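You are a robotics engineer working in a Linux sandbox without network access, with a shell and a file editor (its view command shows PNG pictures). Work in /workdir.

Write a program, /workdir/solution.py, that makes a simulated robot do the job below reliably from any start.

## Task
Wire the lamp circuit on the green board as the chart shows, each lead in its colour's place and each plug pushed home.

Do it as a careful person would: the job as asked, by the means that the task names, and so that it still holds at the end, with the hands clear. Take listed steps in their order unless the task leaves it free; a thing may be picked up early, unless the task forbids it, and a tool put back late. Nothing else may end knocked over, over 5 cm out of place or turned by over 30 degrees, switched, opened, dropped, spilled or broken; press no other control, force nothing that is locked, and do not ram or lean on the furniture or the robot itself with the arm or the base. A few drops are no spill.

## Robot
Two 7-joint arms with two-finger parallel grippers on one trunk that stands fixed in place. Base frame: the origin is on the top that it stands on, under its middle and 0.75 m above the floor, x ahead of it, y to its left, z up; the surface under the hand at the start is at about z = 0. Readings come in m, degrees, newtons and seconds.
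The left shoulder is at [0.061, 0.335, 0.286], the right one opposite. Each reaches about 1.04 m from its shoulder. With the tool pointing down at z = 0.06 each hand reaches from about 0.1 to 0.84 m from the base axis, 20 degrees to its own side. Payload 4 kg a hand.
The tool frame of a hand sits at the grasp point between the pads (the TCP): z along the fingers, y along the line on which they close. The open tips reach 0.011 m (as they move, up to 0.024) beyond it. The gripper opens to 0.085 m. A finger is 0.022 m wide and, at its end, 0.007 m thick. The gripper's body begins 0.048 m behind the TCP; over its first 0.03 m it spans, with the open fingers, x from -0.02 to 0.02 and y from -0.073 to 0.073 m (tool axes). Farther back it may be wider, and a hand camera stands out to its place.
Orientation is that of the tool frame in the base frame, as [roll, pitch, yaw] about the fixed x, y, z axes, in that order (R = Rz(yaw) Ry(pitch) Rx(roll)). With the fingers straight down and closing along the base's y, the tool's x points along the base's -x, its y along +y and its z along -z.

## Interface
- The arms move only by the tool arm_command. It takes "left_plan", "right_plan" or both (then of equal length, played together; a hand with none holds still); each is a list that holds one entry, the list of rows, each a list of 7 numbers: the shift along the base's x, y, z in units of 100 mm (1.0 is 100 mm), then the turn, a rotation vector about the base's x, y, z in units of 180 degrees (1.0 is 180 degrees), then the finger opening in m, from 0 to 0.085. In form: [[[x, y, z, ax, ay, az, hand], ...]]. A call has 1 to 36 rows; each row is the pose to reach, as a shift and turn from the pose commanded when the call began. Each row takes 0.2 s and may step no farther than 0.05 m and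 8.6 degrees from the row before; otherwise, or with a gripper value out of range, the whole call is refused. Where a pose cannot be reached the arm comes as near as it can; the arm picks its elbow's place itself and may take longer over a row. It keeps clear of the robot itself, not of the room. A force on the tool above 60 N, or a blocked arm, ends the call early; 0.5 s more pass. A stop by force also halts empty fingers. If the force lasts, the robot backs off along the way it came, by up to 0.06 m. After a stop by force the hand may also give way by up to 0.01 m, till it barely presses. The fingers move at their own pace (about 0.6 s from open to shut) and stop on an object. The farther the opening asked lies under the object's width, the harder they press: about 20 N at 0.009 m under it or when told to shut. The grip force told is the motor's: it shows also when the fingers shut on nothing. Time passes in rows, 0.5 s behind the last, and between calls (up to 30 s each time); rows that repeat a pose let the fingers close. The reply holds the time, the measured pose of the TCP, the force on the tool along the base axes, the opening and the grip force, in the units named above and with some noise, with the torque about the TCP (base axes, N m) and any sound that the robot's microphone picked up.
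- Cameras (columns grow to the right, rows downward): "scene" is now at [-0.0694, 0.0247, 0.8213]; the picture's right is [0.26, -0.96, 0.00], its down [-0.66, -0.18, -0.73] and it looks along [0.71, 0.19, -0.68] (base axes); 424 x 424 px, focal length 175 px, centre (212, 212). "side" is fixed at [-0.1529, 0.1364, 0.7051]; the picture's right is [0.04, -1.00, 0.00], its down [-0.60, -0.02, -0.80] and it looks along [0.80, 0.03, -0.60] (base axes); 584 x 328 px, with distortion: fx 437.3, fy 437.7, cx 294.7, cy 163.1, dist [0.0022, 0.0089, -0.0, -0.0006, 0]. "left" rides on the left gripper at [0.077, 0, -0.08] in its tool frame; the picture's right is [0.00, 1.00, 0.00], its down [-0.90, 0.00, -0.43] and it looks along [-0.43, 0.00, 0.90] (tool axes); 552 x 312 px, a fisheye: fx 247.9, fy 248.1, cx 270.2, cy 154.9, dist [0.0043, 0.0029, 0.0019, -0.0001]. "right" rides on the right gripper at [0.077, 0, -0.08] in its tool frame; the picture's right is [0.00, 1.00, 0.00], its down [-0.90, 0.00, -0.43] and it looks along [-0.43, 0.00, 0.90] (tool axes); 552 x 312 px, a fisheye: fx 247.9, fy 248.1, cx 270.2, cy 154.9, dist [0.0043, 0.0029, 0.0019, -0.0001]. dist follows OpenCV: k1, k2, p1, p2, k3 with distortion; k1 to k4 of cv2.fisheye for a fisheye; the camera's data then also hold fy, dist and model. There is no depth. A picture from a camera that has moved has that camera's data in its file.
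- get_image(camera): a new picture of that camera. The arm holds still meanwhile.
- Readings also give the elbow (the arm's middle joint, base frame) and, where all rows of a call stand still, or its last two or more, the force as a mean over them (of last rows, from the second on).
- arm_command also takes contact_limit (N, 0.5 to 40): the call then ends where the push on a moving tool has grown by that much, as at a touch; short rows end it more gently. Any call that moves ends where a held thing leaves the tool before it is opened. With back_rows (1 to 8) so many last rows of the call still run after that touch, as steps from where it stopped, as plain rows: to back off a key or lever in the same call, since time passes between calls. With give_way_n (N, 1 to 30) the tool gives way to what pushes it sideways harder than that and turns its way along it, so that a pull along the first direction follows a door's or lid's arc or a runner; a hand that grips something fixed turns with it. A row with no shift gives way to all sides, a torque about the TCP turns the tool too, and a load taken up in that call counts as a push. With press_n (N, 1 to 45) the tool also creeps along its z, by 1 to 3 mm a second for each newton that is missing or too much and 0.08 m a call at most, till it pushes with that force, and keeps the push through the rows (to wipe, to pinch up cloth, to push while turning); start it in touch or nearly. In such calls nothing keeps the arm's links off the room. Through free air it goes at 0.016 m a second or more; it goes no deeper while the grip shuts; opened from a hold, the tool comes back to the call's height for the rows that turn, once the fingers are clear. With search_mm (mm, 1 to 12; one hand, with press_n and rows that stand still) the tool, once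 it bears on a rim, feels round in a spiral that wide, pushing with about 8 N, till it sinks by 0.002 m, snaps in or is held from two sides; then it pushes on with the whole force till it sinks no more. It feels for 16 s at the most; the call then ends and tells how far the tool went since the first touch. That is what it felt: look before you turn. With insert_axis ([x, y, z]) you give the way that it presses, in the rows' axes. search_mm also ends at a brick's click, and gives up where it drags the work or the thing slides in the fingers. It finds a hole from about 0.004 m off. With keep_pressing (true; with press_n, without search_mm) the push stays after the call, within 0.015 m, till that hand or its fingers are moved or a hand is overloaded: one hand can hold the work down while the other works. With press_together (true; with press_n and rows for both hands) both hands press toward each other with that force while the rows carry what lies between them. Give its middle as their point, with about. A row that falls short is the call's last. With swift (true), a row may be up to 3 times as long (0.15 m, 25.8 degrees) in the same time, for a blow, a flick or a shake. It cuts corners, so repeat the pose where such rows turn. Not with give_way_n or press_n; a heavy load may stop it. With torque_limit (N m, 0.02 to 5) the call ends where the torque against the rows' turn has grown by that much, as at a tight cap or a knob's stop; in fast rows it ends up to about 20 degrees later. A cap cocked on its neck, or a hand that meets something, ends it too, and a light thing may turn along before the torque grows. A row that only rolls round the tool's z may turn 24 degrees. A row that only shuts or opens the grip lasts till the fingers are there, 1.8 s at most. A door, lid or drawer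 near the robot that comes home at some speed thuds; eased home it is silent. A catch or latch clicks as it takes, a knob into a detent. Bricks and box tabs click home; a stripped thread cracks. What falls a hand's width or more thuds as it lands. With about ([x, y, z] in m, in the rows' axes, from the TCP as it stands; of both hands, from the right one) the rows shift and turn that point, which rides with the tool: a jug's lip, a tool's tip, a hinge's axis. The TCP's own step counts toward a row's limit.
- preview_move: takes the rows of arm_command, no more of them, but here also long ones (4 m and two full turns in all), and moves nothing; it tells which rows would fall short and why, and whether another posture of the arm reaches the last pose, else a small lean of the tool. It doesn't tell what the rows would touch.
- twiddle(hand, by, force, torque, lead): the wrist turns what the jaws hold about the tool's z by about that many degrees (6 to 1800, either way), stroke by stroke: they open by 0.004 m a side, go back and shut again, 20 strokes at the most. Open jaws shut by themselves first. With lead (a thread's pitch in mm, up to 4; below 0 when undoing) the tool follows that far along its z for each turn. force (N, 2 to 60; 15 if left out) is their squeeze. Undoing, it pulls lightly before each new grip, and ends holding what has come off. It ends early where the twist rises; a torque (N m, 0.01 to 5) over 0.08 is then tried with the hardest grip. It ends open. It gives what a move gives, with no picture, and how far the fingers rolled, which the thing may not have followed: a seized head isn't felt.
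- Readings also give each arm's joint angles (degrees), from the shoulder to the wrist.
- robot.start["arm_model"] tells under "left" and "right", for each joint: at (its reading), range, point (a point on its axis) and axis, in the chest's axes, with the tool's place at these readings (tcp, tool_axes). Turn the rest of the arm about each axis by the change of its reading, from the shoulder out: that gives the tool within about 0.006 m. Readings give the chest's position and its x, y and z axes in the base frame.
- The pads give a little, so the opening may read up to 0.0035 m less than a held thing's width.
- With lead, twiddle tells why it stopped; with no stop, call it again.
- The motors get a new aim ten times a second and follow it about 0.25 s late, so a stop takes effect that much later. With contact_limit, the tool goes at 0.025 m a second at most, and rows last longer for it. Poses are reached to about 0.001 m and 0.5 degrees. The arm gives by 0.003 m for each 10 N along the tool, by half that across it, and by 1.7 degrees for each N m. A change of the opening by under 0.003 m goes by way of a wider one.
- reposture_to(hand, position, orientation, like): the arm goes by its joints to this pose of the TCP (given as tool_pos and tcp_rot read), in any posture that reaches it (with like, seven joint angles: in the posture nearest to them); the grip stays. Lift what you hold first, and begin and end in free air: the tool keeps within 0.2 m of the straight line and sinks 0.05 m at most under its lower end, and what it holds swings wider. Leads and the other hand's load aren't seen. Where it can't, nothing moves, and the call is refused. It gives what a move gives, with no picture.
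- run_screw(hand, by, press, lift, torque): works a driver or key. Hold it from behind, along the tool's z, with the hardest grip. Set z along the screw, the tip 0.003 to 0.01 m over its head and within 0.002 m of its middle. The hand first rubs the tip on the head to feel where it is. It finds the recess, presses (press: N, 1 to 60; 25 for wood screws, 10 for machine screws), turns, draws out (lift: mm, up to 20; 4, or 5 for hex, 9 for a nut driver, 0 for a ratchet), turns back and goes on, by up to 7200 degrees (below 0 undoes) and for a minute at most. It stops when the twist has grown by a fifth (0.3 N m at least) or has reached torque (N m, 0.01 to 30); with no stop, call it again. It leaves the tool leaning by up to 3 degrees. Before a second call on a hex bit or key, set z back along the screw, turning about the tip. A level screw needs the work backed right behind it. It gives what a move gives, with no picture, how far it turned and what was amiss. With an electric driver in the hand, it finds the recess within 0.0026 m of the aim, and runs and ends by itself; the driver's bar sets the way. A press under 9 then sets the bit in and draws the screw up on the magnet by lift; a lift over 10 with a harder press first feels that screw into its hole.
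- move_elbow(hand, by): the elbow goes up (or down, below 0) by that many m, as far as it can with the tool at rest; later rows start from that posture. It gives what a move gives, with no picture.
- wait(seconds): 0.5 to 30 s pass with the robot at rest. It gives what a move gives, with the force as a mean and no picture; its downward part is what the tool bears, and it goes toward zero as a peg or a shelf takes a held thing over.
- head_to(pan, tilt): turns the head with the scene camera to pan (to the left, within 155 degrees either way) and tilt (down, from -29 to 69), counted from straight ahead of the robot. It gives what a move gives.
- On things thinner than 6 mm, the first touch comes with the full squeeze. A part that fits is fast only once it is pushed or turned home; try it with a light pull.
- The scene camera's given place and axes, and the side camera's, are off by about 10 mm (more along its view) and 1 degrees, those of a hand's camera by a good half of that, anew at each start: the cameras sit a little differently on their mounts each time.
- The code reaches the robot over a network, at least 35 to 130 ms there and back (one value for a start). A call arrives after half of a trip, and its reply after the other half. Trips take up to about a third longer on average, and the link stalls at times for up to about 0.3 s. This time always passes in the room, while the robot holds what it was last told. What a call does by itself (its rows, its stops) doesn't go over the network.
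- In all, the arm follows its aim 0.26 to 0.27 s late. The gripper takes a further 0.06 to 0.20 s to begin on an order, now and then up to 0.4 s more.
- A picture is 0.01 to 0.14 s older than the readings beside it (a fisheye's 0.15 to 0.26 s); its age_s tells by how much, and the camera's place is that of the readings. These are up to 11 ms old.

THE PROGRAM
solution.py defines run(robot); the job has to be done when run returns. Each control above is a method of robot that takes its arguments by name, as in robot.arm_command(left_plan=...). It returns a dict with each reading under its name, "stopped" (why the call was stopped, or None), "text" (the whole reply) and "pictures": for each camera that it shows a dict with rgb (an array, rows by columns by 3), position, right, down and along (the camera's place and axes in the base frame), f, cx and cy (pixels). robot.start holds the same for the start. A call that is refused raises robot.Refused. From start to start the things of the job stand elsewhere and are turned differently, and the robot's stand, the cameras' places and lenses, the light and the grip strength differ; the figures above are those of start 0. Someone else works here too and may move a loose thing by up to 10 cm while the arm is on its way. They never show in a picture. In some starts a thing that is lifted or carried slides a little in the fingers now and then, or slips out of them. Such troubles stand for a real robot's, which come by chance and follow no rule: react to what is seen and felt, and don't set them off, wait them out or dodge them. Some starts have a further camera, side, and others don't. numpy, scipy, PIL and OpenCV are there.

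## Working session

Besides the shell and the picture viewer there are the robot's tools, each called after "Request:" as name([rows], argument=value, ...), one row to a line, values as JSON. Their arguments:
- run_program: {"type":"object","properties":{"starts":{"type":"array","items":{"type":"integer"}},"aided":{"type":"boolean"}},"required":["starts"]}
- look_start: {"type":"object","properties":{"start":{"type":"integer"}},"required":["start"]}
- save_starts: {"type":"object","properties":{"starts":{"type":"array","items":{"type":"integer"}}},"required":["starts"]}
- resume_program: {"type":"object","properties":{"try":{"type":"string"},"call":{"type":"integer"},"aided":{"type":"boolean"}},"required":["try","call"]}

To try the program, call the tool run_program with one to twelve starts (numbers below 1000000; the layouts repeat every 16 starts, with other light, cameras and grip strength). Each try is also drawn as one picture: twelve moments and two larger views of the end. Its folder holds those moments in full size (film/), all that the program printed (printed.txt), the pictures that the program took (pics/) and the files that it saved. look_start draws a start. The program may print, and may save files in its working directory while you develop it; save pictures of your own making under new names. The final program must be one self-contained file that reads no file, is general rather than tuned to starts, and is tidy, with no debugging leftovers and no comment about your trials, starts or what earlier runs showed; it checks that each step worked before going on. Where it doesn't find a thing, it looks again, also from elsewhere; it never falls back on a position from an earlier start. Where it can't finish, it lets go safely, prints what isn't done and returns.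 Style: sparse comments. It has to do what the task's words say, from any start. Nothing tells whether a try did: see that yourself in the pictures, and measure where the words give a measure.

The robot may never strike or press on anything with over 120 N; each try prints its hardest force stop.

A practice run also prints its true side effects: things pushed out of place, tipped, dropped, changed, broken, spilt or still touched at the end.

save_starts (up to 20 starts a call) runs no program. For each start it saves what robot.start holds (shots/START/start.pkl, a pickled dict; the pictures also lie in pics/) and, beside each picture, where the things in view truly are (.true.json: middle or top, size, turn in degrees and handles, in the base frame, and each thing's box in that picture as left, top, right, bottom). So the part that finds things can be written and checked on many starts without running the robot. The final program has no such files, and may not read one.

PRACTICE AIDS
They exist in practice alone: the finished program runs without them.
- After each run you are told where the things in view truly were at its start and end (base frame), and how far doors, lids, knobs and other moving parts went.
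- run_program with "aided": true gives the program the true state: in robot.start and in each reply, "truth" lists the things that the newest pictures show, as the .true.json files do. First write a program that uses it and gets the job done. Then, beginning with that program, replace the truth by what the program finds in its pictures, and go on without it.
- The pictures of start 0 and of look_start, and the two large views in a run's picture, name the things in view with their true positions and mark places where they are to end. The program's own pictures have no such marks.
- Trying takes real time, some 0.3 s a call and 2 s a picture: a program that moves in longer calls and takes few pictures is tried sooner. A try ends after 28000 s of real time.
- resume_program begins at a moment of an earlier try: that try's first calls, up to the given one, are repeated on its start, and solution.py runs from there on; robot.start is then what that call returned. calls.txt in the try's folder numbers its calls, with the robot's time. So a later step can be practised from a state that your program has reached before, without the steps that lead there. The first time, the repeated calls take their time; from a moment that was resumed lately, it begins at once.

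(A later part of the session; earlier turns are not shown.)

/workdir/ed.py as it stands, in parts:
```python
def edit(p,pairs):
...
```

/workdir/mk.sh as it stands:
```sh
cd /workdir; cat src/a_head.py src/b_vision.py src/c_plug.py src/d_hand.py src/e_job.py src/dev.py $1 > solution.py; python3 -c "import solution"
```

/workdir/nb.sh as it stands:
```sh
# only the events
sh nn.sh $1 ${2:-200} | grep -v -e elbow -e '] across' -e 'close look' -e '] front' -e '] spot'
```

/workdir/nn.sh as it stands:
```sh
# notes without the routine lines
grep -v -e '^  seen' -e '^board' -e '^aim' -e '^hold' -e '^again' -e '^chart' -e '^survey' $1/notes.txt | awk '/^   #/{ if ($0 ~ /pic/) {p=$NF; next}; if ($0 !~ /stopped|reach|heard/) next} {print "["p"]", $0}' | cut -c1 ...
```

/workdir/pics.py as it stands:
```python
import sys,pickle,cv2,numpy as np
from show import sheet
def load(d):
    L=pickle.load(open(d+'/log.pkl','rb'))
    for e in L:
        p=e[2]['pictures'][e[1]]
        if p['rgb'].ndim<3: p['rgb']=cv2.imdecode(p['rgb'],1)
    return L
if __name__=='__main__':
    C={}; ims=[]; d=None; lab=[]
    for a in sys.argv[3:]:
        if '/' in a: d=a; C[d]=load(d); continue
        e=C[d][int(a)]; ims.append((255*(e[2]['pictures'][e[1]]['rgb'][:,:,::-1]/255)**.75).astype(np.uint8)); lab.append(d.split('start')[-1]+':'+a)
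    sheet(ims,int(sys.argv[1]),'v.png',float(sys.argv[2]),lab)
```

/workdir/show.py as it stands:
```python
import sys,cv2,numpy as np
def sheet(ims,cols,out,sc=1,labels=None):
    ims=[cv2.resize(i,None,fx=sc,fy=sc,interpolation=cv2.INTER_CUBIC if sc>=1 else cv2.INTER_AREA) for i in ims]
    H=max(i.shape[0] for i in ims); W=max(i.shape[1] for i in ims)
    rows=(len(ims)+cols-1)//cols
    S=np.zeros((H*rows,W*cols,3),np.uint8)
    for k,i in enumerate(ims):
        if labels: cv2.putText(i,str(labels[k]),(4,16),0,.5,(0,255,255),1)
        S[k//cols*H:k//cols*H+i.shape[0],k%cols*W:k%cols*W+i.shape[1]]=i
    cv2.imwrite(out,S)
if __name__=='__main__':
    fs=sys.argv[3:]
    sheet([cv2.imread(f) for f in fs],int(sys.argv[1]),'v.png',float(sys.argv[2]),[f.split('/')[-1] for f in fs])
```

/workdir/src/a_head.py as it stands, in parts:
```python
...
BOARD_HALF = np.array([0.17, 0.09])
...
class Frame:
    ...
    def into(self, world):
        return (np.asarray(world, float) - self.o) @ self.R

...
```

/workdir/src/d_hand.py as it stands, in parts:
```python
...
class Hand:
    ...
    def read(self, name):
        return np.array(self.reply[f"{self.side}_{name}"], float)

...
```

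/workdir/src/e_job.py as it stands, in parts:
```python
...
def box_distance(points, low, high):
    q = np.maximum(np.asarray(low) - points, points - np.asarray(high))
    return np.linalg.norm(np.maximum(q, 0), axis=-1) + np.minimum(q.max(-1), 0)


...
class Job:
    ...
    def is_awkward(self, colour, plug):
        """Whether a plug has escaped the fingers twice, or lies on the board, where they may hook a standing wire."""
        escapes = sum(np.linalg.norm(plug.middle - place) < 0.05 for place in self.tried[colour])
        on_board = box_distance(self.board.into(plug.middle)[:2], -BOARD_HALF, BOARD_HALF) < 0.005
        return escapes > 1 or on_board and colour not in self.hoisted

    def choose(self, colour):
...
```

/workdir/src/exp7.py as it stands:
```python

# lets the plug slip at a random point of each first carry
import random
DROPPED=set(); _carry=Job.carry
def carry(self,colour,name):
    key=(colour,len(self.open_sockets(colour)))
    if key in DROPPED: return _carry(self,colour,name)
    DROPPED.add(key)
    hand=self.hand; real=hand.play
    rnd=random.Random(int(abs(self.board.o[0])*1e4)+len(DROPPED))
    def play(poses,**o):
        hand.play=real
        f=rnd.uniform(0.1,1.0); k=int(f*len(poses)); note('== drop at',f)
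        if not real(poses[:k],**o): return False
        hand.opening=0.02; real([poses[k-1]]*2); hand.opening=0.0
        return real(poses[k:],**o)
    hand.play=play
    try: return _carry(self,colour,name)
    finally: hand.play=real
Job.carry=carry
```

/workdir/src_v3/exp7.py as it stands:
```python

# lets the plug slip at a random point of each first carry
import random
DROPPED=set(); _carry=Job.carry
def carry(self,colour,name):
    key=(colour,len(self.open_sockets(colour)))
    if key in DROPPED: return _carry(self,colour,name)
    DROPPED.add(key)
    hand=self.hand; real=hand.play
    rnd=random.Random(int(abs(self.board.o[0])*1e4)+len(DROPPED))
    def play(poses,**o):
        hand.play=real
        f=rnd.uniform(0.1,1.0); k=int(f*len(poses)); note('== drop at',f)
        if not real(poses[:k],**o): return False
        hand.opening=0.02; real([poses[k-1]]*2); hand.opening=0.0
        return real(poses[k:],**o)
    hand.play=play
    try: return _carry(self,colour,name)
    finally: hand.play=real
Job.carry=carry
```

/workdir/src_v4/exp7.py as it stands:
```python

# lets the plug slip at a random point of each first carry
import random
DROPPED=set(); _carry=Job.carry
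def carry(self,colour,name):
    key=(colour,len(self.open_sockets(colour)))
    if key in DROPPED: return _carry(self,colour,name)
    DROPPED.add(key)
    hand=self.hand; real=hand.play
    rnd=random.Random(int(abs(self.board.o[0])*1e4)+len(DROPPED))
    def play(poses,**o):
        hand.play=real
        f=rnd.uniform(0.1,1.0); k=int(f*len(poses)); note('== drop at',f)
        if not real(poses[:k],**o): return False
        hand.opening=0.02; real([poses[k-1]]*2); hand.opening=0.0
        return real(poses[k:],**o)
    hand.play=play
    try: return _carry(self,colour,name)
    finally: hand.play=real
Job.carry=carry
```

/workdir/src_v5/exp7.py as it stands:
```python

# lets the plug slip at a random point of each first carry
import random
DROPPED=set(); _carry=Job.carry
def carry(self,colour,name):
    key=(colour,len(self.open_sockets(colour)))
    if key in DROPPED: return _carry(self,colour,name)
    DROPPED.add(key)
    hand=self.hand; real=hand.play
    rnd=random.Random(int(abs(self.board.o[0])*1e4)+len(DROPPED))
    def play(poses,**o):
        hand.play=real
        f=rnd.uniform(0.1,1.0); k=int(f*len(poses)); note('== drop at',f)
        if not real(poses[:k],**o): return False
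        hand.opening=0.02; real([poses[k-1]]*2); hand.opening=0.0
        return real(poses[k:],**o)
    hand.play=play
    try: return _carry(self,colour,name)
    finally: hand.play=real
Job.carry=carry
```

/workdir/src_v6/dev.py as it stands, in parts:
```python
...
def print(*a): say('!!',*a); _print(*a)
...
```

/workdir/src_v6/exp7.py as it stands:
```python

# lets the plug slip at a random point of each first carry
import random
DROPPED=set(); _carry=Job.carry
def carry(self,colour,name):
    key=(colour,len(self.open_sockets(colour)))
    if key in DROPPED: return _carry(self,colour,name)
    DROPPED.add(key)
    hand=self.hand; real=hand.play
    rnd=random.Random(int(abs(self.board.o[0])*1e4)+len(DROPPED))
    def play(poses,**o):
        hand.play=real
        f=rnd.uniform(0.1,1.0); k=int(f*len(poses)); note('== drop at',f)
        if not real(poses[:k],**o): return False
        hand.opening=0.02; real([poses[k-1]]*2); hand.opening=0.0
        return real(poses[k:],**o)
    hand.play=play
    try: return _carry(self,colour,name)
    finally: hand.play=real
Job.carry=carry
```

```bash
cd /workdir; sh nb.sh runs/051_start248 230 | tail -60
```

```text
[18] measured 1.0 1.0 [0.7881 0.4192 0.0065] -0.228 [([0.597, 0.447, 0.045], 1), ([0.789, 0.419, 0.006], 90)]
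[18] grasp (0.0, array([0.7744, 0.4325, 0.0249]), (-43.95636481777382, 50.0), 0.03) False 
[23]    #72 168.2 arm_ l {'contact_limit': 3.5} [0.6319, 0.4785, 0.0774] [-60 -40   0] F [-0.6, 0.1, 1.2] w 0.0126 37.9 q [17 71 44 50 -4 84 69] e 0.4152 stopped in row 8 (left hand): the force on the tool changed by as much as wa
[23] poke [ 0.23  0.32 -1.07] [-0.6  0.1  1.2] 
[23] poke [ 0.3   0.19 -1.21] [-1.28  0.81  3.97] 
[24] poke [ 0.35  0.21 -3.12] [1.85 0.59 1.91] 
[24]    #78 179.6 arm_ l {'contact_limit': 15} [0.631, 0.4789, 0.0646] [-60 -41   0] F [0.27, -0.24, 13.51] w 0.0126 37.9 q [17 72 43 50 -4 83 68] e 0.4116  {'heard': 'snap'}
[24] pressed [ 0.27 -0.24 13.51] snap 
[25] stands C 0.86 0.91 [-0.1  0.   0.3] [([0.597, 0.447, 0.045], 0), ([0.622, 0.495, 0.045], 0)]
[26] == take red [ 0.195 -0.281 -0.026] to A 
[28] measured 1.0 0.96 [0.8744 0.4398 0.0066] -0.1724 [([0.581, 0.134, 0.006], 90), ([0.875, 0.44, 0.006], 90)]
[28] grasp (0.0, array([0.8613, 0.4259, 0.0249]), (46.55872124480311, 50.0), 0.03) False 
[32] == drop A [-0.0024 -0.0014  0.0157] 
[32] !! Trying again: the red plug slipped out.
[33] == take red [-0.281 -0.241 -0.026] to + 
[35] measured 1.0 0.9 [0.55   0.0977 0.0067] 0.3342 [([0.551, 0.097, 0.006], 90), ([0.559, 0.449, 0.039], 90)]
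[35] grasp (0.0, array([0.5471, 0.1166, 0.0249]), (-81.41563182696453, 50.0), 0.03) False 
[35]    #120 263.0 move l  [0.5472, 0.1157, 0.0749] [-81  50   0] F [0.8, 0.6, 0.0] w 0.0296 0.2 q [ -9  50  -9 106 -71  46 146] e 0.5541  {'left hand out of reach, approached as far as the arm can': 'row 1'}
[37] freed 0.15 [-0.32  0.01 -0.29] 
[38] hoisted True [ 0.    0.21 -0.1 ] 
[39] lane -0.19 
[42] poke [ 0.24  0.95 -3.05] [0.09 0.78 1.74] 
[42]    #142 357.3 arm_ l {'contact_limit': 15} [0.5585, 0.3821, 0.0649] [-95 -40   0] F [-0.5, 0.9, 1.6] w 0.0127 38.3 q [42 56 42 96  8 43 76] e 0.5151 stopped in row 16 (left hand): the force on the tool changed by as much as w
[42] pressed [-0.5  0.9  1.6] snap 
[43] stands A 0.82 0.92 [-0.1  0.1  0.8] [([0.56, 0.4, 0.045], 0), ([0.599, 0.245, 0.007], 90)]
[44] == take red [-0.132 -0.185 -0.026] to + 
[46] measured 1.0 0.85 [0.5987 0.2456 0.0065] 1.216 [([0.56, 0.4, 0.045], 0), ([0.599, 0.245, 0.007], 90)]
[46] grasp (0.5, array([0.5889, 0.2594, 0.0258]), (-54.779823131211884, 45.0), 0.03) False 
[46]    #155 379.9 move l  [0.5567, 0.2615, 0.0773] [-55  37   0] F [-0.3, 0.0, 0.2] w 0.0303 0.0 q [-19  40 -10 116 -73  28 134] e 0.6102  {'left hand out of reach, approached as far as the arm can': 'row 1'}
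[46]    #158 384.9 move l  [0.5885, 0.2603, 0.0436] [-55  45   0] F [-0.5, 0.3, 1.0] w 0.0303 0.0 q [-19  50  -5 112 -89  38 153] e 0.5599  {'left hand out of reach, approached as far as the arm can': 'row 1'}
[51] poke [ 0.61  1.2  -4.08] [0.24 0.32 1.95] 
[51]    #173 413.8 arm_ l {'contact_limit': 15} [0.4586, 0.3325, 0.0616] [-95 -46   0] F [1.0, 0.1, 0.6] w 0.0136 33.4 q [ 61  58  49 110   4  41  68] e 0.5057 stopped in row 17 (left hand): the force on the tool changed by as muc
[51] pressed [1.  0.1 0.6] snap 
[52] stands + 0.83 0.97 [-0.1  0.   0.4] [([0.56, 0.4, 0.045], 0), ([0.46, 0.351, 0.045], 0)]
[53] == take blue [ 0.241 -0.096 -0.026] to D 
[55] measured 1.0 0.97 [0.7582 0.591  0.0063] 1.169 [([0.538, 0.232, 0.006], 90), ([0.759, 0.591, 0.006], 90)]
[55] grasp (0.5, array([0.7481, 0.5774, 0.0258]), (53.52601468929052, 45.0), 0.03) False 
[57] freed 0.034 [-0.01  0.14 -0.15] 
[61]    #204 471.1 arm_ l {'contact_limit': 3.5} [0.6648, 0.5204, 0.0756] [-70 -45   1] F [-1.0, 0.3, 1.0] w 0.0128 38.4 q [ 2 70  3 46 39 84 58] e 0.4335 stopped in row 8 (left hand): the force on the tool changed by as much as w
[61] poke [ 0.41  0.42 -0.99] [-1.   0.3  1. ] 
[61] poke [ 0.47  0.36 -1.18] [-1.43  1.27  3.32] 
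[62] poke [ 0.41 -0.06 -3.3 ] [-0.28 -0.63  2.21] 
[62]    #210 482.8 arm_ l {'contact_limit': 15} [0.6641, 0.5204, 0.0627] [-70 -45   1] F [-1.23, -2.41, 12.47] w 0.0128 37.6 q [ 3 71  3 46 39 83 57] e 0.4241  {'heard': 'snap'}
[62] pressed [-1.23 -2.41 12.47] snap 
[63] stands D 0.9 0.85 [-0.1  0.1  0.4] [([0.549, 0.23, 0.006], 90), ([0.658, 0.539, 0.045], 0)]
[64] == take blue [-0.177 -0.157 -0.026] to - 
[64]    #219 500.8 move l  [0.6714, 0.2468, 0.0987] [-110   28    0] F [-1.0, -0.7, 0.4] w 0.0405 0.0 q [ -5  62   0  50 -26  82 121] e 0.4864  {'left hand out of reach, approached as far as the arm can': 'row 1'}
[66] measured 1.0 0.87 [0.5484 0.2299 0.0064] 0.0364 [([0.549, 0.23, 0.006], 90), ([0.658, 0.539, 0.045], 0)]
[66] grasp (0.0, array([0.5545, 0.2481, 0.0249]), (-108.5689750200909, 50.0), 0.03) False 
[70] == drop - [-0.0124  0.0024  0.0151] 
[70] !! Trying again: the blue plug slipped out.
[71] == take blue [-0.183 -0.024 -0.026] to - 
[73] measured 0.99 0.91 [0.462  0.3044 0.0316] 3.5451 [([0.46, 0.305, 0.039], 87), ([0.657, 0.537, 0.045], 0)]
[73] !! Trying again: the blue plug cannot be gripped where it lies.
[74] == take blue [-0.186 -0.025 -0.026] to - 
[75]    #255 566.8 arm_ l  [0.3915, 0.3343, 0.0786] [-75  28   0] F [-0.26, -0.42, -0.37] w 0.0 0.2 q [-21  31   8 129 -53  40 149] e 0.6453  {'heard': 'pop'}
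[76] measured 0.95 0.82 [0.4583 0.3017 0.0305] 8.5169 [([0.453, 0.297, 0.035], 73), ([0.656, 0.536, 0.045], 0)]
[76] !! Trying again: the blue plug cannot be gripped where it lies.
[76] !! Stopped: the fingers do not open.
[76] !! Not done: no plug is home in -.
```

View /workdir/runs/051_start248/film.png

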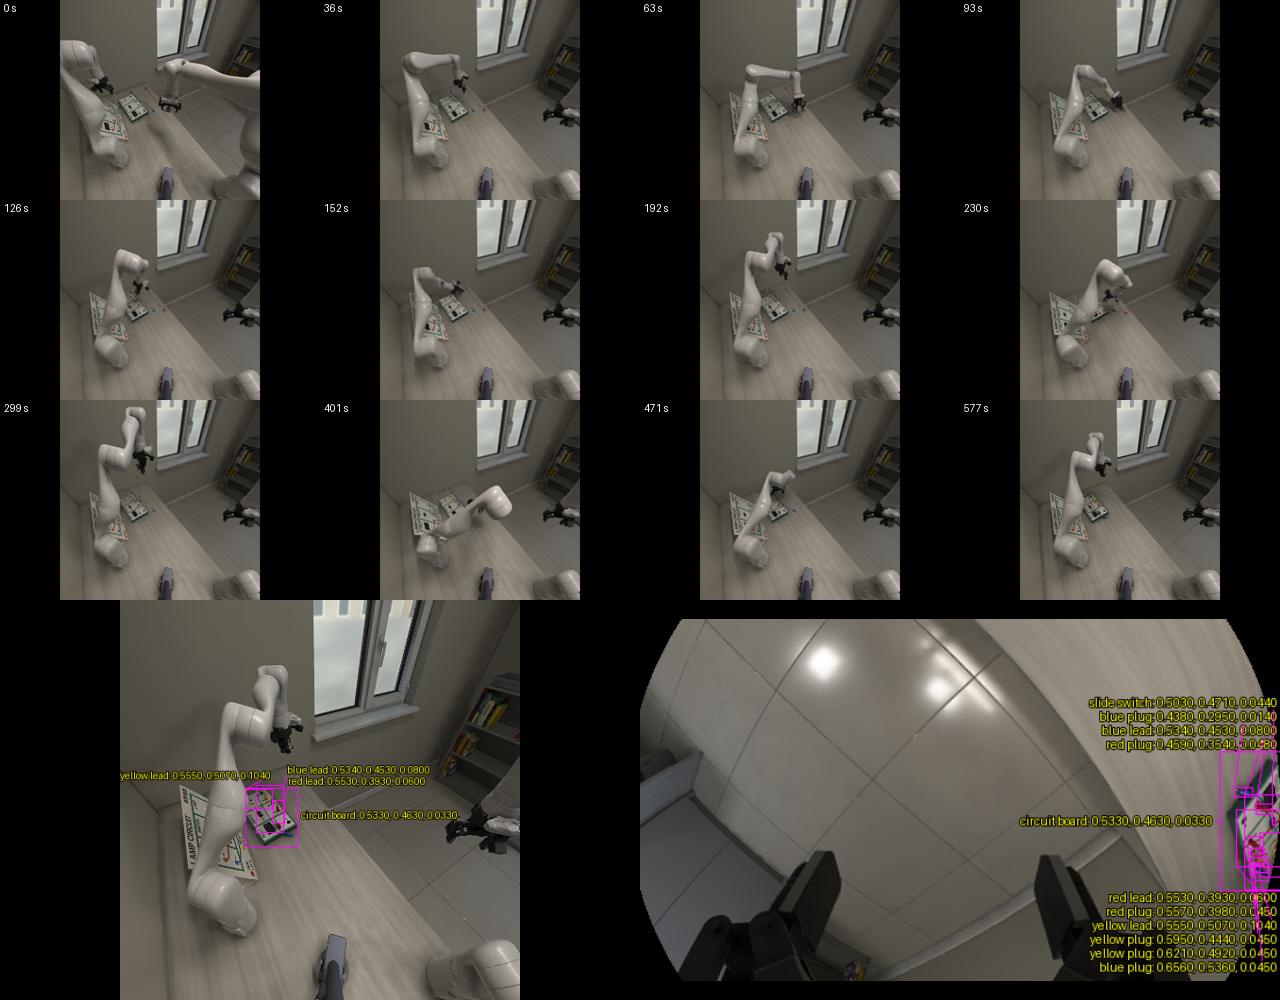

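```bash
cd /workdir && grep -n "#24[0-9] \|#25[0-9] \|#260 " runs/051_start248/printed.txt | cut -c1-230; sed -n '/== drop -/,$p' runs/051_start248/printed.txt | grep -v " #" | cut -c1-200; python3 pics.py 3 0.75 runs/051_start248 71 72 73 74 75 76
```

```text
(no output)
```

View /workdir/v.png

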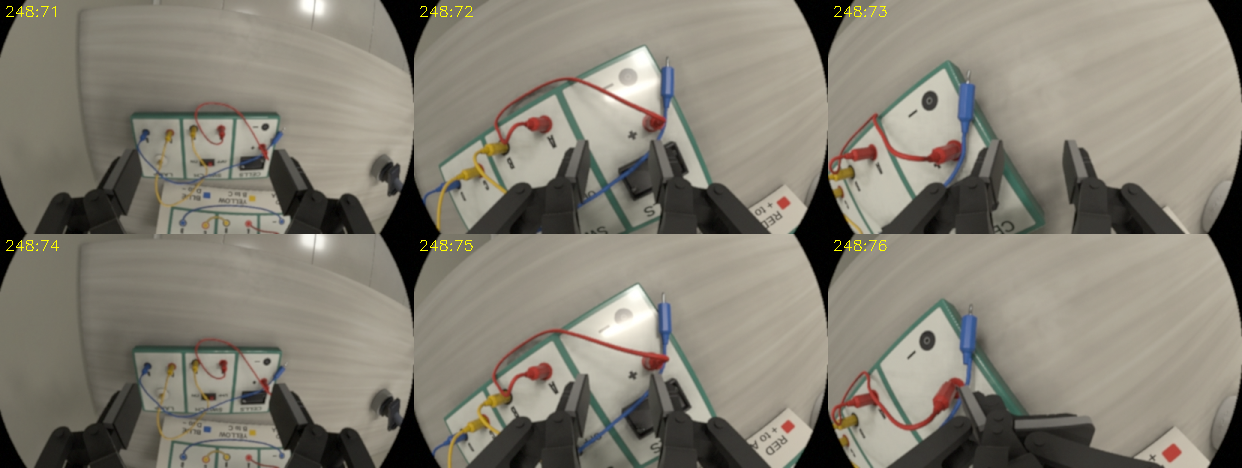

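```bash
cd /workdir && cat nn.sh; cat src/dev.py; ls runs/051_start248; tail -30 runs/051_start248/calls.txt | cut -c1-200
```

```text
# notes without the routine lines
grep -v -e '^  seen' -e '^board' -e '^aim' -e '^hold' -e '^again' -e '^chart' -e '^survey' $1/notes.txt | awk '/^   #/{ if ($0 ~ /pic/) {p=$NF; next}; if ($0 !~ /stopped|reach|heard/) next} {print "["p"]", $0}' | cut -c1-${2:-200}


import pickle, traceback
LOG=[]; OUT=[]; ALL=[]
np.set_printoptions(precision=4,suppress=True,linewidth=200)
def say(*a): OUT.append(' '.join(str(x) for x in a))
_print=print
def print(*a): say('!!',*a); _print(*a)
class Spy:
    def __init__(s,r): s.r=r; s.start=r.start; s.Refused=r.Refused; s.last=r.start; s.n=0
    def __getattr__(s,name):
        f=getattr(s.r,name)
        def call(**kw):
            r=f(**kw); s.n+=1
            if name=='get_image':
                LOG.append((s.n,kw['camera'],{**s.last,**r},snap())); say(f'   #{s.n} pic',kw['camera'],len(LOG)-1)
            elif name!='preview_move':
                s.last=r; h='right' if 'right_plan' in kw or kw.get('hand')=='right' else 'left'
                ex={k[:70]:v for k,v in r.items() if not k.startswith(('left_','right_','chest','head','stopped')) and 'joints allow' not in k and k not in('truth','pictures','text','time')}
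                a=angles_of(Rot.from_euler('xyz',r[h+'_tcp_rot'],degrees=True).as_matrix())
                say(f'   #{s.n} {r["time"]}',name[:4],h[0],{k:v for k,v in kw.items() if k in('contact_limit',)} or '',r[h+'_tool_pos'],a.round().astype(int),'F',r.get(h+'_mean force',r[h+'_wrist_force']),'w',r[h+'_grip_width'],r[h+'_finger_force'],'q',np.round(r[h+'_joint angles']).astype(int),'e',r[h+'_elbow'][2],(r['stopped'] or '')[:90],ex or '')
            return r
        return call
JOB=[]
def snap():
    if not JOB: return None
    j=JOB[0]; f=lambda x: None if x is None else (x.o,x.R)
    return dict(seats=[s.tolist() for s in j.hand.seats[:4]],mount=j.hand.mount,board=f(j.board),chart=f(j.chart),held=f(j.held),filled=set(j.filled),home=set(j.home),wiring=dict(j.wiring),room=j.room,tool=f(j.hand.tool))
def note(*a,truth=None):
    T=[(t['centre'],t.get('tilt')) for t in LOG[-1][2].get('truth',[]) if t['name']==f'{truth} plug'] if truth and LOG else ''
    say(*[round(float(x),4) if isinstance(x,(float,np.floating)) else x for x in a],T or '')
_run=run; _init=Job.__init__
def _init2(s,r): _init(s,r); JOB[:]=[s]
Job.__init__=_init2
def run(robot):
    try: _run(Spy(robot))
    except Exception: print(traceback.format_exc())
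    finally:
        for e in LOG:
            p=e[2]['pictures'][e[1]]; p['rgb']=cv2.imencode('.png',p['rgb'])[1]
            e[2]['pictures']={e[1]:p}; e[2].pop('arm_model',None)
        pickle.dump(LOG,open('log.pkl','wb')); open('notes.txt','w').write('\n'.join(OUT)+'\n')
calls.txt
film
film.png
log.pkl
notes.txt
pics
printed.txt
solution.py
231 517.5 s get_image
232 524.1 s arm_command
233 524.2 s get_image
234 526.5 s arm_command
235 526.6 s get_image
236 528.6 s arm_command
237 530.0 s arm_command
238 531.7 s arm_command
239 533.3 s arm_command
240 535.2 s arm_command
241 537.0 s arm_command
242 539.3 s arm_command
243 543.0 s arm_command
244 543.1 s get_image
245 548.3 s arm_command
246 548.4 s get_image
247 551.5 s arm_command
248 551.7 s get_image
249 554.3 s arm_command
250 556.2 s arm_command
251 559.2 s arm_command
252 559.4 s get_image
253 564.2 s arm_command
254 564.4 s get_image
255 566.8 s arm_command
256 566.9 s get_image
257 569.3 s arm_command
258 571.4 s arm_command
259 573.4 s arm_command
260 576.5 s arm_command
```

```bash
cd /workdir && tail -42 runs/051_start248/notes.txt | cut -c1-230; python3 pics.py 2 1.15 runs/051_start248 73 76
```

```text
== take blue [-0.183 -0.024 -0.026] to - 
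   #245 548.3 arm_ l  [0.4769, 0.3924, 0.1103] [-65  28   0] F [0.1, -0.28, 0.14] w 0.0403 0.1 q [-19  33  13 113 -49  50 133] e 0.6371  
elbow 0.1273 0.1252 
   #246 pic left 72
  seen blue 0.88 [-0.181 -0.049 -0.026] -122 
  seen blue 0.72 [-0.16  -0.029  0.006] 63 
  seen blue 0.63 [-0.104  0.019  0.006] -167 
   #247 551.5 arm_ l  [0.391, 0.3309, 0.08] [-70  28   0] F [12.75, 6.6, 4.49] w 0.0407 0.1 q [-20  30   8 131 -58  39 149] e 0.6506  
elbow 0.1278 0.1271 
   #248 pic left 73
measured 0.99 0.91 [0.462  0.3044 0.0316] 3.5451 [([0.46, 0.305, 0.039], 87), ([0.657, 0.537, 0.045], 0)]
!! Trying again: the blue plug cannot be gripped where it lies.
   #249 554.3 arm_ l  [0.3849, 0.3483, 0.1154] [-70  28   0] F [0.33, 0.43, 0.19] w 0.0407 0.1 q [-20  24  12 129 -49  45 142] e 0.6674  
   #250 556.2 arm_ l  [0.3847, 0.3491, 0.1806] [-70  15   0] F [0.15, 0.36, 0.02] w 0.0407 0.1 q [  3  12  25 123 -27  50 110] e 0.6982  
elbow 0.1302 0.1302 
   #251 559.2 arm_ l  [0.6687, 0.3589, 0.3113] [-38   3   0] F [-0.02, -0.01, 0.29] w 0.0851 0.0 q [  8  44  32  44 -24  94  52] e 0.5857  
elbow 0.1302 0.1288 
   #252 pic left 74
board [0.533  0.4625 0.032 ] 51.0932 0.8827 
  seen blue 0.89 [-0.186 -0.025 -0.026] -121 
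  seen blue 0.77 [-0.096  0.026  0.006] 29 
  seen blue 0.74 [-0.163 -0.028  0.006] 69 
== take blue [-0.186 -0.025 -0.026] to - 
   #253 564.2 arm_ l  [0.479, 0.3843, 0.1108] [-70  28   0] F [0.62, -0.01, 0.12] w 0.0408 0.0 q [-18  34  14 111 -46  52 134] e 0.6364  
elbow 0.1274 0.1252 
   #254 pic left 75
  seen blue 0.88 [-0.182 -0.048 -0.026] -126 
  seen blue 0.73 [-0.16  -0.027  0.006] 64 
  seen blue 0.64 [-0.104  0.017  0.006] -171 
   #255 566.8 arm_ l  [0.3915, 0.3343, 0.0786] [-75  28   0] F [-0.26, -0.42, -0.37] w 0.0 0.2 q [-21  31   8 129 -53  40 149] e 0.6453  {'heard': 'pop'}
elbow 0.1274 0.1265 
   #256 pic left 76
measured 0.95 0.82 [0.4583 0.3017 0.0305] 8.5169 [([0.453, 0.297, 0.035], 73), ([0.656, 0.536, 0.045], 0)]
!! Trying again: the blue plug cannot be gripped where it lies.
   #257 569.3 arm_ l  [0.386, 0.3533, 0.1134] [-75  28   0] F [0.03, 0.33, 0.54] w 0.0 0.0 q [-22  26  11 126 -46  47 144] e 0.6657  
!! Stopped: the fingers do not open.
   #258 571.4 arm_ l  [0.3821, 0.3715, 0.1498] [-75  28   0] F [-0.11, -0.1, 0.51] w 0.0 0.0 q [-23  21  13 123 -40  54 139] e 0.6765  
   #259 573.4 arm_ l  [0.3838, 0.3716, 0.18] [-75  15   0] F [-0.06, 0.07, -0.08] w 0.0 0.1 q [ -9  13  15 121 -24  51 114] e 0.6947  
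elbow 0.1302 0.1302 
   #260 576.5 arm_ l  [0.6636, 0.3549, 0.3126] [-39   3   0] F [0.21, -0.09, 0.21] w 0.0 0.0 q [  6  42  25  45 -19  93  51] e 0.5952  
elbow 0.1302 0.1289 
!! Not done: no plug is home in -.
```

View /workdir/v.png

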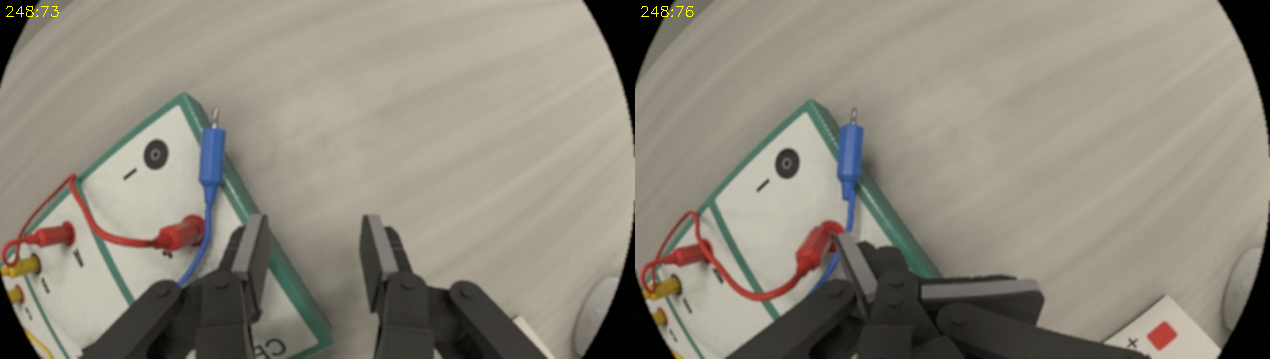

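```bash
cd /workdir && sed -n 1,75p src/a_head.py; cat > tk.py <<'E'
import glob,re,numpy as np
rows=[]
for f in sorted(glob.glob('runs/0[3-5]*/notes.txt')):
    t=open(f).read()
    drop='== drop' in t
    seen={}
    for m in re.finditer(r'== take (\w+) \[([^\]]*)\] to (\S+)',t):
        p=np.array(m.group(2).split(),float)
        q=np.maximum(abs(p[:2])-[0.16,0.075],0); d=np.linalg.norm(q)
        seen[m.group(1)]=seen.get(m.group(1),0)+1
        rows.append((d,f.split('/')[1],m.group(1),seen[m.group(1)],p,drop))
rows.sort(key=lambda r:r[0])
print(len(rows))
for r in [r for r in rows if not r[5]][:45]: print(round(r[0],3),*r[1:5])
print()
for r in [r for r in rows if r[5]][:45]: print(round(r[0],3),*r[1:5])
E
python3 tk.py
```

```text
"""Wire the lamp circuit as its chart shows, with the left hand and its camera."""
from functools import cache
from itertools import product

import cv2
import numpy as np
from scipy.ndimage import map_coordinates
from scipy.optimize import least_squares
from scipy.spatial.transform import Rotation as Rot

UP = np.array([0.0, 0.0, 1.0])
COLOURS = ("red", "yellow", "blue")

# The board, in its own frame: x from the cells to the lamp, y to the back (m).
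BOARD_HALF = np.array([0.17, 0.09])
BOARD_TOP = 0.032
PANELS = ((-0.1627, -0.0681), (-0.0597, 0.0468), (0.0554, 0.1627))
PANEL_HALF = 0.0827
SOCKETS = {"+": (-0.135, -0.012), "-": (-0.135, -0.064), "A": (-0.035, -0.060),
           "B": (0.025, -0.060), "C": (0.078, -0.050), "D": (0.135, -0.050)}
RED_RINGS = "+AC"
RING_R = 0.0095
# Cell holder, switch and lamp: x, y, half length, half width, height over the board.
PARTS = ((-0.116, 0.031, 0.033, 0.019, 0.016), (-0.005, 0.029, 0.019, 0.010, 0.015),
         (0.110, 0.026, 0.018, 0.018, 0.036))

# The chart is a tent card with a drawing of the board on its front.
CHART_HALF, CHART_DEPTH, CHART_RIDGE = 0.21, 0.193, 0.14
CHART_LEAN = 30.0
DRAWING_HEIGHT, DRAWING_SCALE = 0.147, 1.08

# A plug is placed by the middle of its body's front face; lengths run back from there.
PIN, BODY, NECK, SLEEVE = 0.014, 0.0274, 0.0307, 0.0395
PLUG_R, NECK_R, SLEEVE_R = 0.0064, 0.0037, 0.0027


def unit(v):
    v = np.asarray(v, float)
    return v / np.linalg.norm(v, axis=-1, keepdims=True)


def heading(deg):
    return np.array([np.cos(np.radians(deg)), np.sin(np.radians(deg)), 0.0])


def azimuth(v):
    return float(np.degrees(np.arctan2(v[1], v[0])))


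def wrap(deg):
    return (deg + 180.0) % 360.0 - 180.0


class Frame:
    def __init__(self, origin, axes):
        self.o, self.R = np.asarray(origin, float), np.asarray(axes, float)

    @classmethod
    def level(cls, x, y, z, yaw):
        return cls([x, y, z], Rot.from_euler("z", yaw, degrees=True).as_matrix())

    @property
    def yaw(self):
        return azimuth(self.R[:, 0])

    def out(self, local):
        return np.asarray(local, float) @ self.R.T + self.o

    def into(self, world):
        return (np.asarray(world, float) - self.o) @ self.R

    def nudged(self, d):
        return Frame(self.out(d[:3]), self.R @ Rot.from_rotvec(d[3:6]).as_matrix())


471
0.0 041_start249 yellow 3 [ 0.109 -0.049  0.006]
0.0 041_start249 yellow 4 [ 0.116 -0.059  0.006]
0.0 041_start249 blue 3 [ 0.139 -0.044  0.006]
0.0 049_start240 red 3 [0.122 0.009 0.006]
0.0 049_start240 red 4 [0.129 0.017 0.006]
0.0 049_start240 red 6 [-0.015  0.027  0.006]
0.006 041_start249 blue 5 [ 0.142 -0.081  0.006]
0.006 041_start249 blue 6 [ 0.141 -0.081  0.006]
0.006 041_start249 blue 7 [ 0.144 -0.081  0.006]
0.006 041_start249 blue 8 [ 0.14  -0.081  0.006]
0.009 041_start249 yellow 6 [ 0.13  -0.084  0.006]
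0.01 041_start249 yellow 5 [ 0.132 -0.085  0.006]
0.026 049_start240 red 5 [ 0.186 -0.016 -0.026]
0.036 049_start240 red 8 [ 0.196 -0.065 -0.026]
0.038 050_start240 red 1 [-0.152 -0.113 -0.026]
0.051 031_start174 yellow 2 [-0.185 -0.12  -0.026]
0.055 038_start222 yellow 2 [-0.184 -0.124 -0.026]
0.056 031_start161 blue 2 [-0.199 -0.115 -0.026]
0.056 038_start209 blue 2 [-0.199 -0.115 -0.026]
0.057 031_start167 blue 2 [ 0.131 -0.132 -0.026]
0.058 038_start218 blue 2 [ 0.2   -0.117 -0.026]
0.059 036_start186 blue 2 [ 0.201 -0.117 -0.026]
0.059 031_start170 blue 2 [ 0.2   -0.118 -0.026]
0.062 050_start240 blue 2 [ 0.198 -0.124 -0.026]
0.063 031_start171 blue 2 [-0.148 -0.138 -0.026]
0.063 031_start160 blue 2 [ 0.199 -0.125 -0.026]
0.063 049_start240 blue 2 [ 0.199 -0.125 -0.026]
0.064 038_start208 blue 2 [ 0.2   -0.125 -0.026]
0.064 041_start243 blue 2 [-0.196 -0.128 -0.026]
0.064 036_start179 blue 2 [-0.195 -0.129 -0.026]
0.065 031_start163 blue 2 [-0.196 -0.129 -0.026]
0.065 031_start174 blue 2 [ 0.155 -0.14  -0.026]
0.065 038_start222 blue 2 [ 0.146 -0.14  -0.026]
0.065 038_start219 red 1 [ 0.203 -0.124 -0.026]
0.067 042_start243 blue 2 [-0.198 -0.13  -0.026]
0.072 037_start187 blue 2 [-0.179 -0.144 -0.026]
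0.072 031_start168 yellow 2 [ 0.088 -0.147 -0.026]
0.074 036_start186 blue 1 [-0.215 -0.125 -0.026]
0.075 036_start182 blue 2 [-0.171 -0.149 -0.026]
0.075 031_start170 blue 1 [-0.215 -0.126 -0.026]
0.075 038_start218 blue 1 [-0.215 -0.126 -0.026]
0.077 035_start171 blue 2 [-0.129 -0.152 -0.026]
0.077 038_start220 blue 2 [ 0.195 -0.144 -0.026]
0.077 036_start188 blue 2 [ 0.197 -0.143 -0.026]
0.077 031_start163 blue 1 [ 0.22  -0.124 -0.026]

0.0 043_start240 red 2 [ 0.01  -0.065  0.006]
0.0 043_start240 red 4 [ 0.006 -0.043  0.006]
0.0 043_start240 red 5 [ 0.006 -0.031  0.006]
0.0 043_start240 red 6 [ 0.006 -0.031  0.006]
0.0 043_start240 red 7 [ 0.006 -0.031  0.006]
0.0 043_start240 red 8 [ 0.006 -0.031  0.006]
0.0 043_start241 yellow 4 [-0.008 -0.072  0.006]
0.0 043_start242 blue 3 [ 0.12  -0.054  0.006]
0.0 043_start242 blue 6 [ 0.143 -0.054  0.006]
0.0 043_start242 yellow 3 [ 0.08  -0.045  0.006]
0.0 043_start242 yellow 5 [ 0.113 -0.062  0.006]
0.0 043_start242 yellow 9 [ 0.058 -0.036  0.006]
0.0 043_start244 yellow 3 [ 0.08  -0.066  0.006]
0.0 043_start244 yellow 4 [ 0.08  -0.066  0.006]
0.0 043_start244 yellow 5 [ 0.079 -0.075  0.006]
0.0 043_start244 yellow 7 [ 0.079 -0.075  0.006]
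0.0 043_start244 yellow 8 [ 0.078 -0.074  0.006]
0.0 043_start244 yellow 9 [ 0.079 -0.075  0.006]
0.0 043_start245 yellow 2 [ 0.011 -0.01   0.006]
0.0 043_start246 blue 3 [-0.15  -0.053  0.006]
0.0 043_start246 blue 4 [-0.139 -0.061  0.006]
0.0 043_start246 blue 5 [-0.144 -0.06   0.006]
0.0 043_start246 blue 6 [-0.144 -0.06   0.006]
0.0 043_start246 blue 7 [-0.153 -0.057  0.006]
0.0 043_start246 blue 8 [-0.153 -0.057  0.006]
0.0 043_start246 blue 9 [-0.153 -0.057  0.006]
0.0 043_start247 red 4 [-0.015 -0.04   0.006]
0.0 043_start247 yellow 3 [ 0.04  -0.     0.006]
0.0 043_start247 yellow 4 [0.04  0.001 0.006]
0.0 043_start247 yellow 5 [ 0.036 -0.001  0.006]
0.0 043_start247 yellow 6 [-0.096  0.041  0.006]
0.0 043_start247 yellow 7 [0.028 0.006 0.006]
0.0 043_start248 red 4 [-0.134 -0.022  0.006]
0.0 043_start248 red 5 [-0.127 -0.024  0.006]
0.001 043_start244 yellow 6 [ 0.078 -0.076  0.006]
0.001 043_start247 red 7 [-0.064 -0.076  0.006]
0.006 043_start247 red 8 [-0.06  -0.081  0.006]
0.008 043_start247 red 9 [-0.056 -0.083  0.006]
0.01 043_start247 red 2 [ 0.009 -0.085 -0.026]
0.014 043_start242 yellow 8 [ 0.174 -0.028 -0.026]
0.016 043_start240 yellow 2 [-0.053 -0.091  0.006]
0.023 051_start248 blue 3 [-0.183 -0.024 -0.026]
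0.026 051_start248 blue 4 [-0.186 -0.025 -0.026]
0.028 043_start240 yellow 5 [-0.188 -0.053 -0.026]
0.029 043_start240 yellow 4 [-0.189 -0.054 -0.026]
```

```bash
cd /workdir && cat ed.py && python3 - <<'E'
from ed import edit
edit('src/e_job.py','''        """Whether a plug has escaped the fingers twice, or lies on the board, where they may hook a standing wire."""
        escapes = sum(np.linalg.norm(plug.middle - place) < 0.05 for place in self.tried[colour])
        on_board = box_distance(self.board.into(plug.middle)[:2], -BOARD_HALF, BOARD_HALF) < 0.005
        return escapes > 1 or on_board and colour not in self.hoisted
''','''        """Whether a plug has escaped the fingers twice, or lies where they may hook a wire over the board."""
        escapes = sum(np.linalg.norm(plug.middle - place) < 0.05 for place in self.tried[colour])
        x, y, _ = self.board.into(plug.middle)
        among_wires = abs(x) < BOARD_HALF[0] + 0.05 and y > -BOARD_HALF[1] - 0.005
        return escapes > 1 or among_wires and colour not in self.hoisted
''')
E
python3 mkres.py runs/051_start248 71 "pass" && sh mk.sh "src/expr.py" && echo built
```

```text
def edit(p,pairs):
    s=open(p).read()
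    for a,b in pairs:
        if isinstance(a,tuple):
            i=s.index(a[0]); j=s.index(a[1],i); s=s[:i]+b+s[j:]
        else:
            assert s.count(a)==1,(s.count(a),a); s=s.replace(a,b)
    open(p,'w').write(s)
call 244
builtTraceback (most recent call last):
  File "<stdin>", line 2, in <module>
TypeError: edit() takes 2 positional arguments but 3 were given
```

```bash
cd /workdir && python3 - <<'E'
from ed import edit
edit('src/e_job.py',[('''        """Whether a plug has escaped the fingers twice, or lies on the board, where they may hook a standing wire."""
        escapes = sum(np.linalg.norm(plug.middle - place) < 0.05 for place in self.tried[colour])
        on_board = box_distance(self.board.into(plug.middle)[:2], -BOARD_HALF, BOARD_HALF) < 0.005
        return escapes > 1 or on_board and colour not in self.hoisted
''','''        """Whether a plug has escaped the fingers twice, or lies where they may hook a wire over the board."""
        escapes = sum(np.linalg.norm(plug.middle - place) < 0.05 for place in self.tried[colour])
        x, y, _ = self.board.into(plug.middle)
        among_wires = abs(x) < BOARD_HALF[0] + 0.05 and y > -BOARD_HALF[1] - 0.005
        return escapes > 1 or among_wires and colour not in self.hoisted
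''')])
E
sh mk.sh "src/expr.py" && echo built
```

```text
built
```

Request:
resume_program(try="051_start248", call=244, aided=true)

```text
start 248: the program ran to its end; ended at 709 s after 68 calls; force stops 0; side effects: none; picture: runs/052_start248/film.png
truly, at the start (base frame, m): red lead middle [0.728, 0.287, 0.003]; red plug middle [0.581, 0.134, 0.006], turned -79.0 degrees; red plug middle [0.875, 0.44, 0.006], turned -83.0 degrees; yellow lead middle [0.58, 0.321, 0.004]; yellow plug middle [0.388, 0.231, 0.006], turned -117.0 degrees; yellow plug middle [0.765, 0.421, 0.006], turned 130.0 degrees; blue lead middle [0.648, 0.413, 0.003]; blue plug middle [0.537, 0.236, 0.006], turned -70.0 degrees; blue plug middle [0.758, 0.591, 0.006], turned -62.0 degrees; wiring chart middle [0.293, 0.557, 0.133], turned 43.0 degrees; slide switch middle [0.505, 0.473, 0.044], slid to 0.0 (shut 0.0, open 0.014); circuit board middle [0.534, 0.465, 0.033], turned 51.0 degrees
truly, at the end (base frame, m): red lead middle [0.56, 0.38, 0.05]; red plug middle [0.56, 0.4, 0.045], turned -141.0 degrees; red plug middle [0.46, 0.351, 0.045], turned -62.0 degrees; yellow lead middle [0.558, 0.506, 0.109]; yellow plug middle [0.597, 0.447, 0.045], turned -93.0 degrees; yellow plug middle [0.622, 0.495, 0.045], turned 118.0 degrees; blue lead middle [0.562, 0.448, 0.125]; blue plug middle [0.501, 0.319, 0.045], turned -48.0 degrees; blue plug middle [0.658, 0.539, 0.045], turned 111.0 degrees; circuit board middle [0.535, 0.464, 0.033], turned 52.0 degrees
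truly, parts that move: slide switch slides from 0 (shut) to 14 (open) mm: 0 at the start, 0 to 0 on the way, 0 at the end
All six plugs are home.
```

```bash
cd /workdir && sh nb.sh runs/052_start248 200 | head -50
```

```text
[1] == relay blue D 
[1] unplug D [ 0.     -0.2    -0.0256] 
[2] stands D 0.84 0.76 [-0.1  0.   0.7] [([0.464, 0.307, 0.039], 87), ([0.658, 0.539, 0.045], 0)]
[2]    #11 563.1 arm_ l {'contact_limit': 14} [0.6649, 0.5199, 0.0911] [-70 -40   0] F [0.06, 0.16, -0.02] w 0.0127 38.1 q [14 70 42 48  0 78 77] e 0.4283  {'heard': 'pop'}
[3] hoisted True [-0.06  0.03 -0.06] 
[4] lane -0.17 
[7] poke [ 0.07 -0.34 -3.01] [ 0.32 -1.86  1.76] 
[7]    #25 635.1 arm_ l {'contact_limit': 15} [0.6647, 0.5208, 0.0654] [-69 -40   1] F [-3.43, -3.33, 12.44] w 0.0127 37.8 q [13 72 40 49  1 76 75] e 0.4137  {'heard': 'snap'}
[7] pressed [-3.43 -3.33 12.44] snap 
[8] stands D 0.84 0.67 [-0.1  0.   0.7] [([0.552, 0.236, 0.006], 90), ([0.658, 0.54, 0.045], 1)]
[9] == take blue [-0.169 -0.155 -0.026] to - 
[11] measured 1.0 0.85 [0.5512 0.2369 0.0065] 0.0277 [([0.552, 0.236, 0.006], 90), ([0.658, 0.54, 0.045], 1)]
[11] grasp (0.5, array([0.5537, 0.2537, 0.0258]), (-98.19229123761043, 45.0), 0.03) False 
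[16]    #53 682.2 arm_ l {'contact_limit': 3.5} [0.4995, 0.2992, 0.0722] [-95 -45   0] F [-0.09, 0.48, 3.17] w 0.0127 32.9 q [55 56 40 99 13 50 61] e 0.5199 stopped in row 10 (left hand): the force on
[16] poke [ 0.14  0.83 -3.81] [-0.09  0.48  3.17] 
[16]    #54 686.1 arm_ l {'contact_limit': 15} [0.4995, 0.2989, 0.0625] [-95 -45   0] F [-0.5, 1.7, 0.6] w 0.0127 33.2 q [55 57 39 99 13 50 60] e 0.5123 stopped in row 16 (left hand): the force on the
[16] pressed [-0.5  1.7  0.6] snap 
[17] stands - 0.93 0.7 [-0.3  0.1  0.3] [([0.501, 0.319, 0.045], 1), ([0.658, 0.539, 0.045], 0)]
[18] stands C 0.2 0.33 [-0.2  0.   0.6] [([0.597, 0.447, 0.045], 0), ([0.622, 0.495, 0.045], 0)]
[18] stands B 0.65 0.91 [0.1 0.  0. ] [([0.597, 0.447, 0.045], 0), ([0.622, 0.495, 0.045], 0)]
[18] stands + 0.48 0.97 [-0.  -0.1  4.8] [([0.56, 0.4, 0.045], 0), ([0.46, 0.351, 0.045], 0)]
[18] stands A 0.79 0.97 [-0.1  0.   0.3] [([0.56, 0.4, 0.045], 0), ([0.46, 0.351, 0.045], 0)]
[18] stands - 0.82 0.72 [-0.   0.1  1.2] [([0.501, 0.319, 0.045], 1), ([0.658, 0.539, 0.045], 0)]
[18] stands D 0.0 0.0 [ 0.  0. 14.] [([0.501, 0.319, 0.045], 1), ([0.658, 0.539, 0.045], 0)]
[19] stands C 0.82 0.91 [-0.   0.1  0.6] [([0.597, 0.447, 0.045], 0), ([0.622, 0.495, 0.045], 0)]
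[19] stands D 0.83 0.78 [-0.   0.1  0.8] [([0.501, 0.319, 0.045], 1), ([0.658, 0.539, 0.045], 0)]
[19] stands + 0.61 0.97 [0.  0.2 2.8] [([0.56, 0.4, 0.045], 0), ([0.46, 0.351, 0.045], 0)]
[20] stands + 0.76 0.97 [0.  0.1 1.1] [([0.56, 0.4, 0.045], 0), ([0.46, 0.351, 0.045], 0)]
[20] !! All six plugs are home.
```

View /workdir/runs/052_start248/film.png

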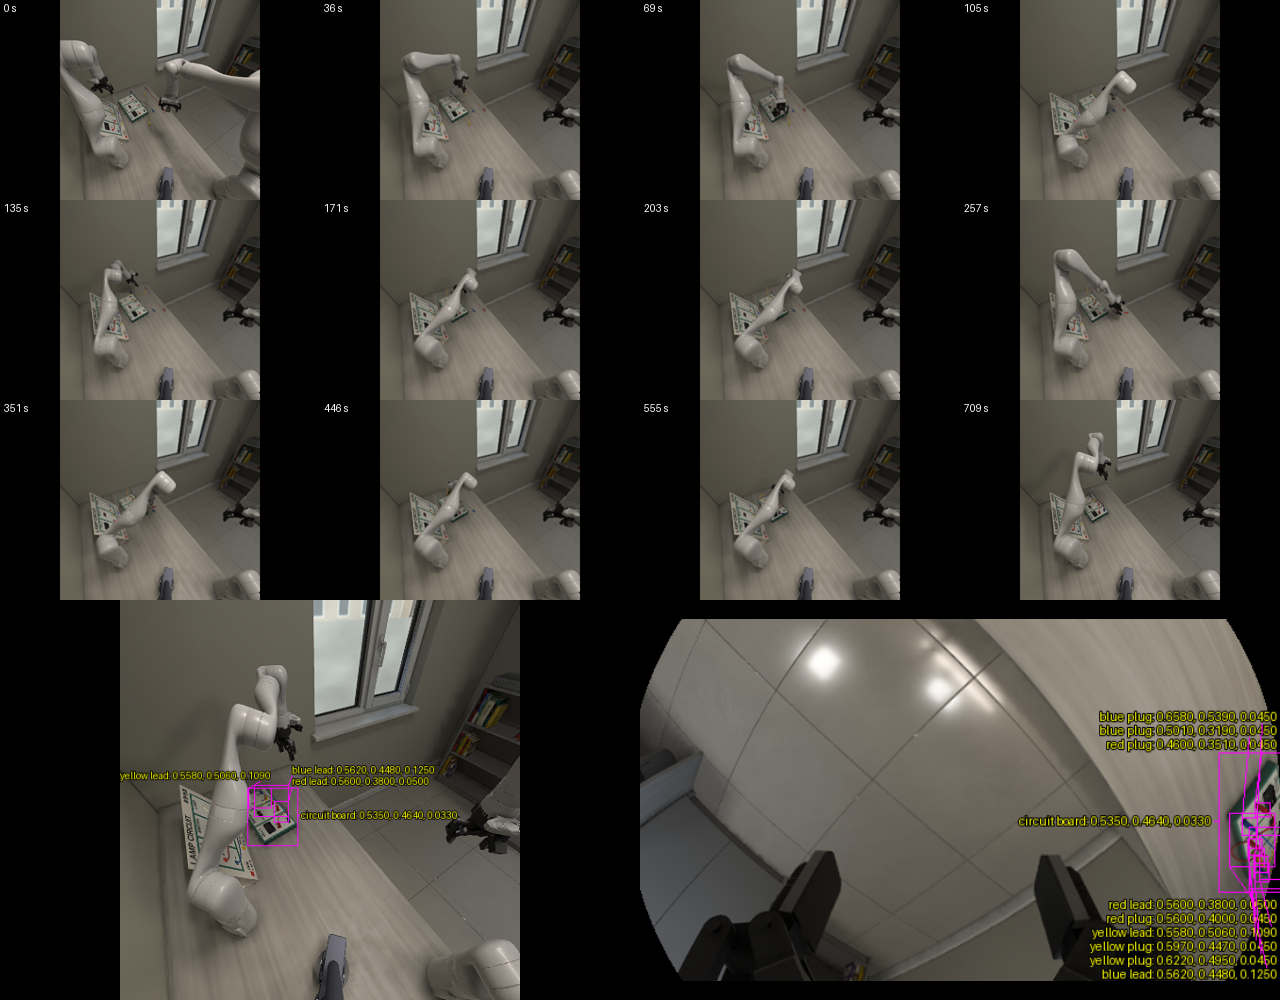

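```bash
cd /workdir && sh mk.sh "src/exp7.py" && echo built
```

```text
built
```

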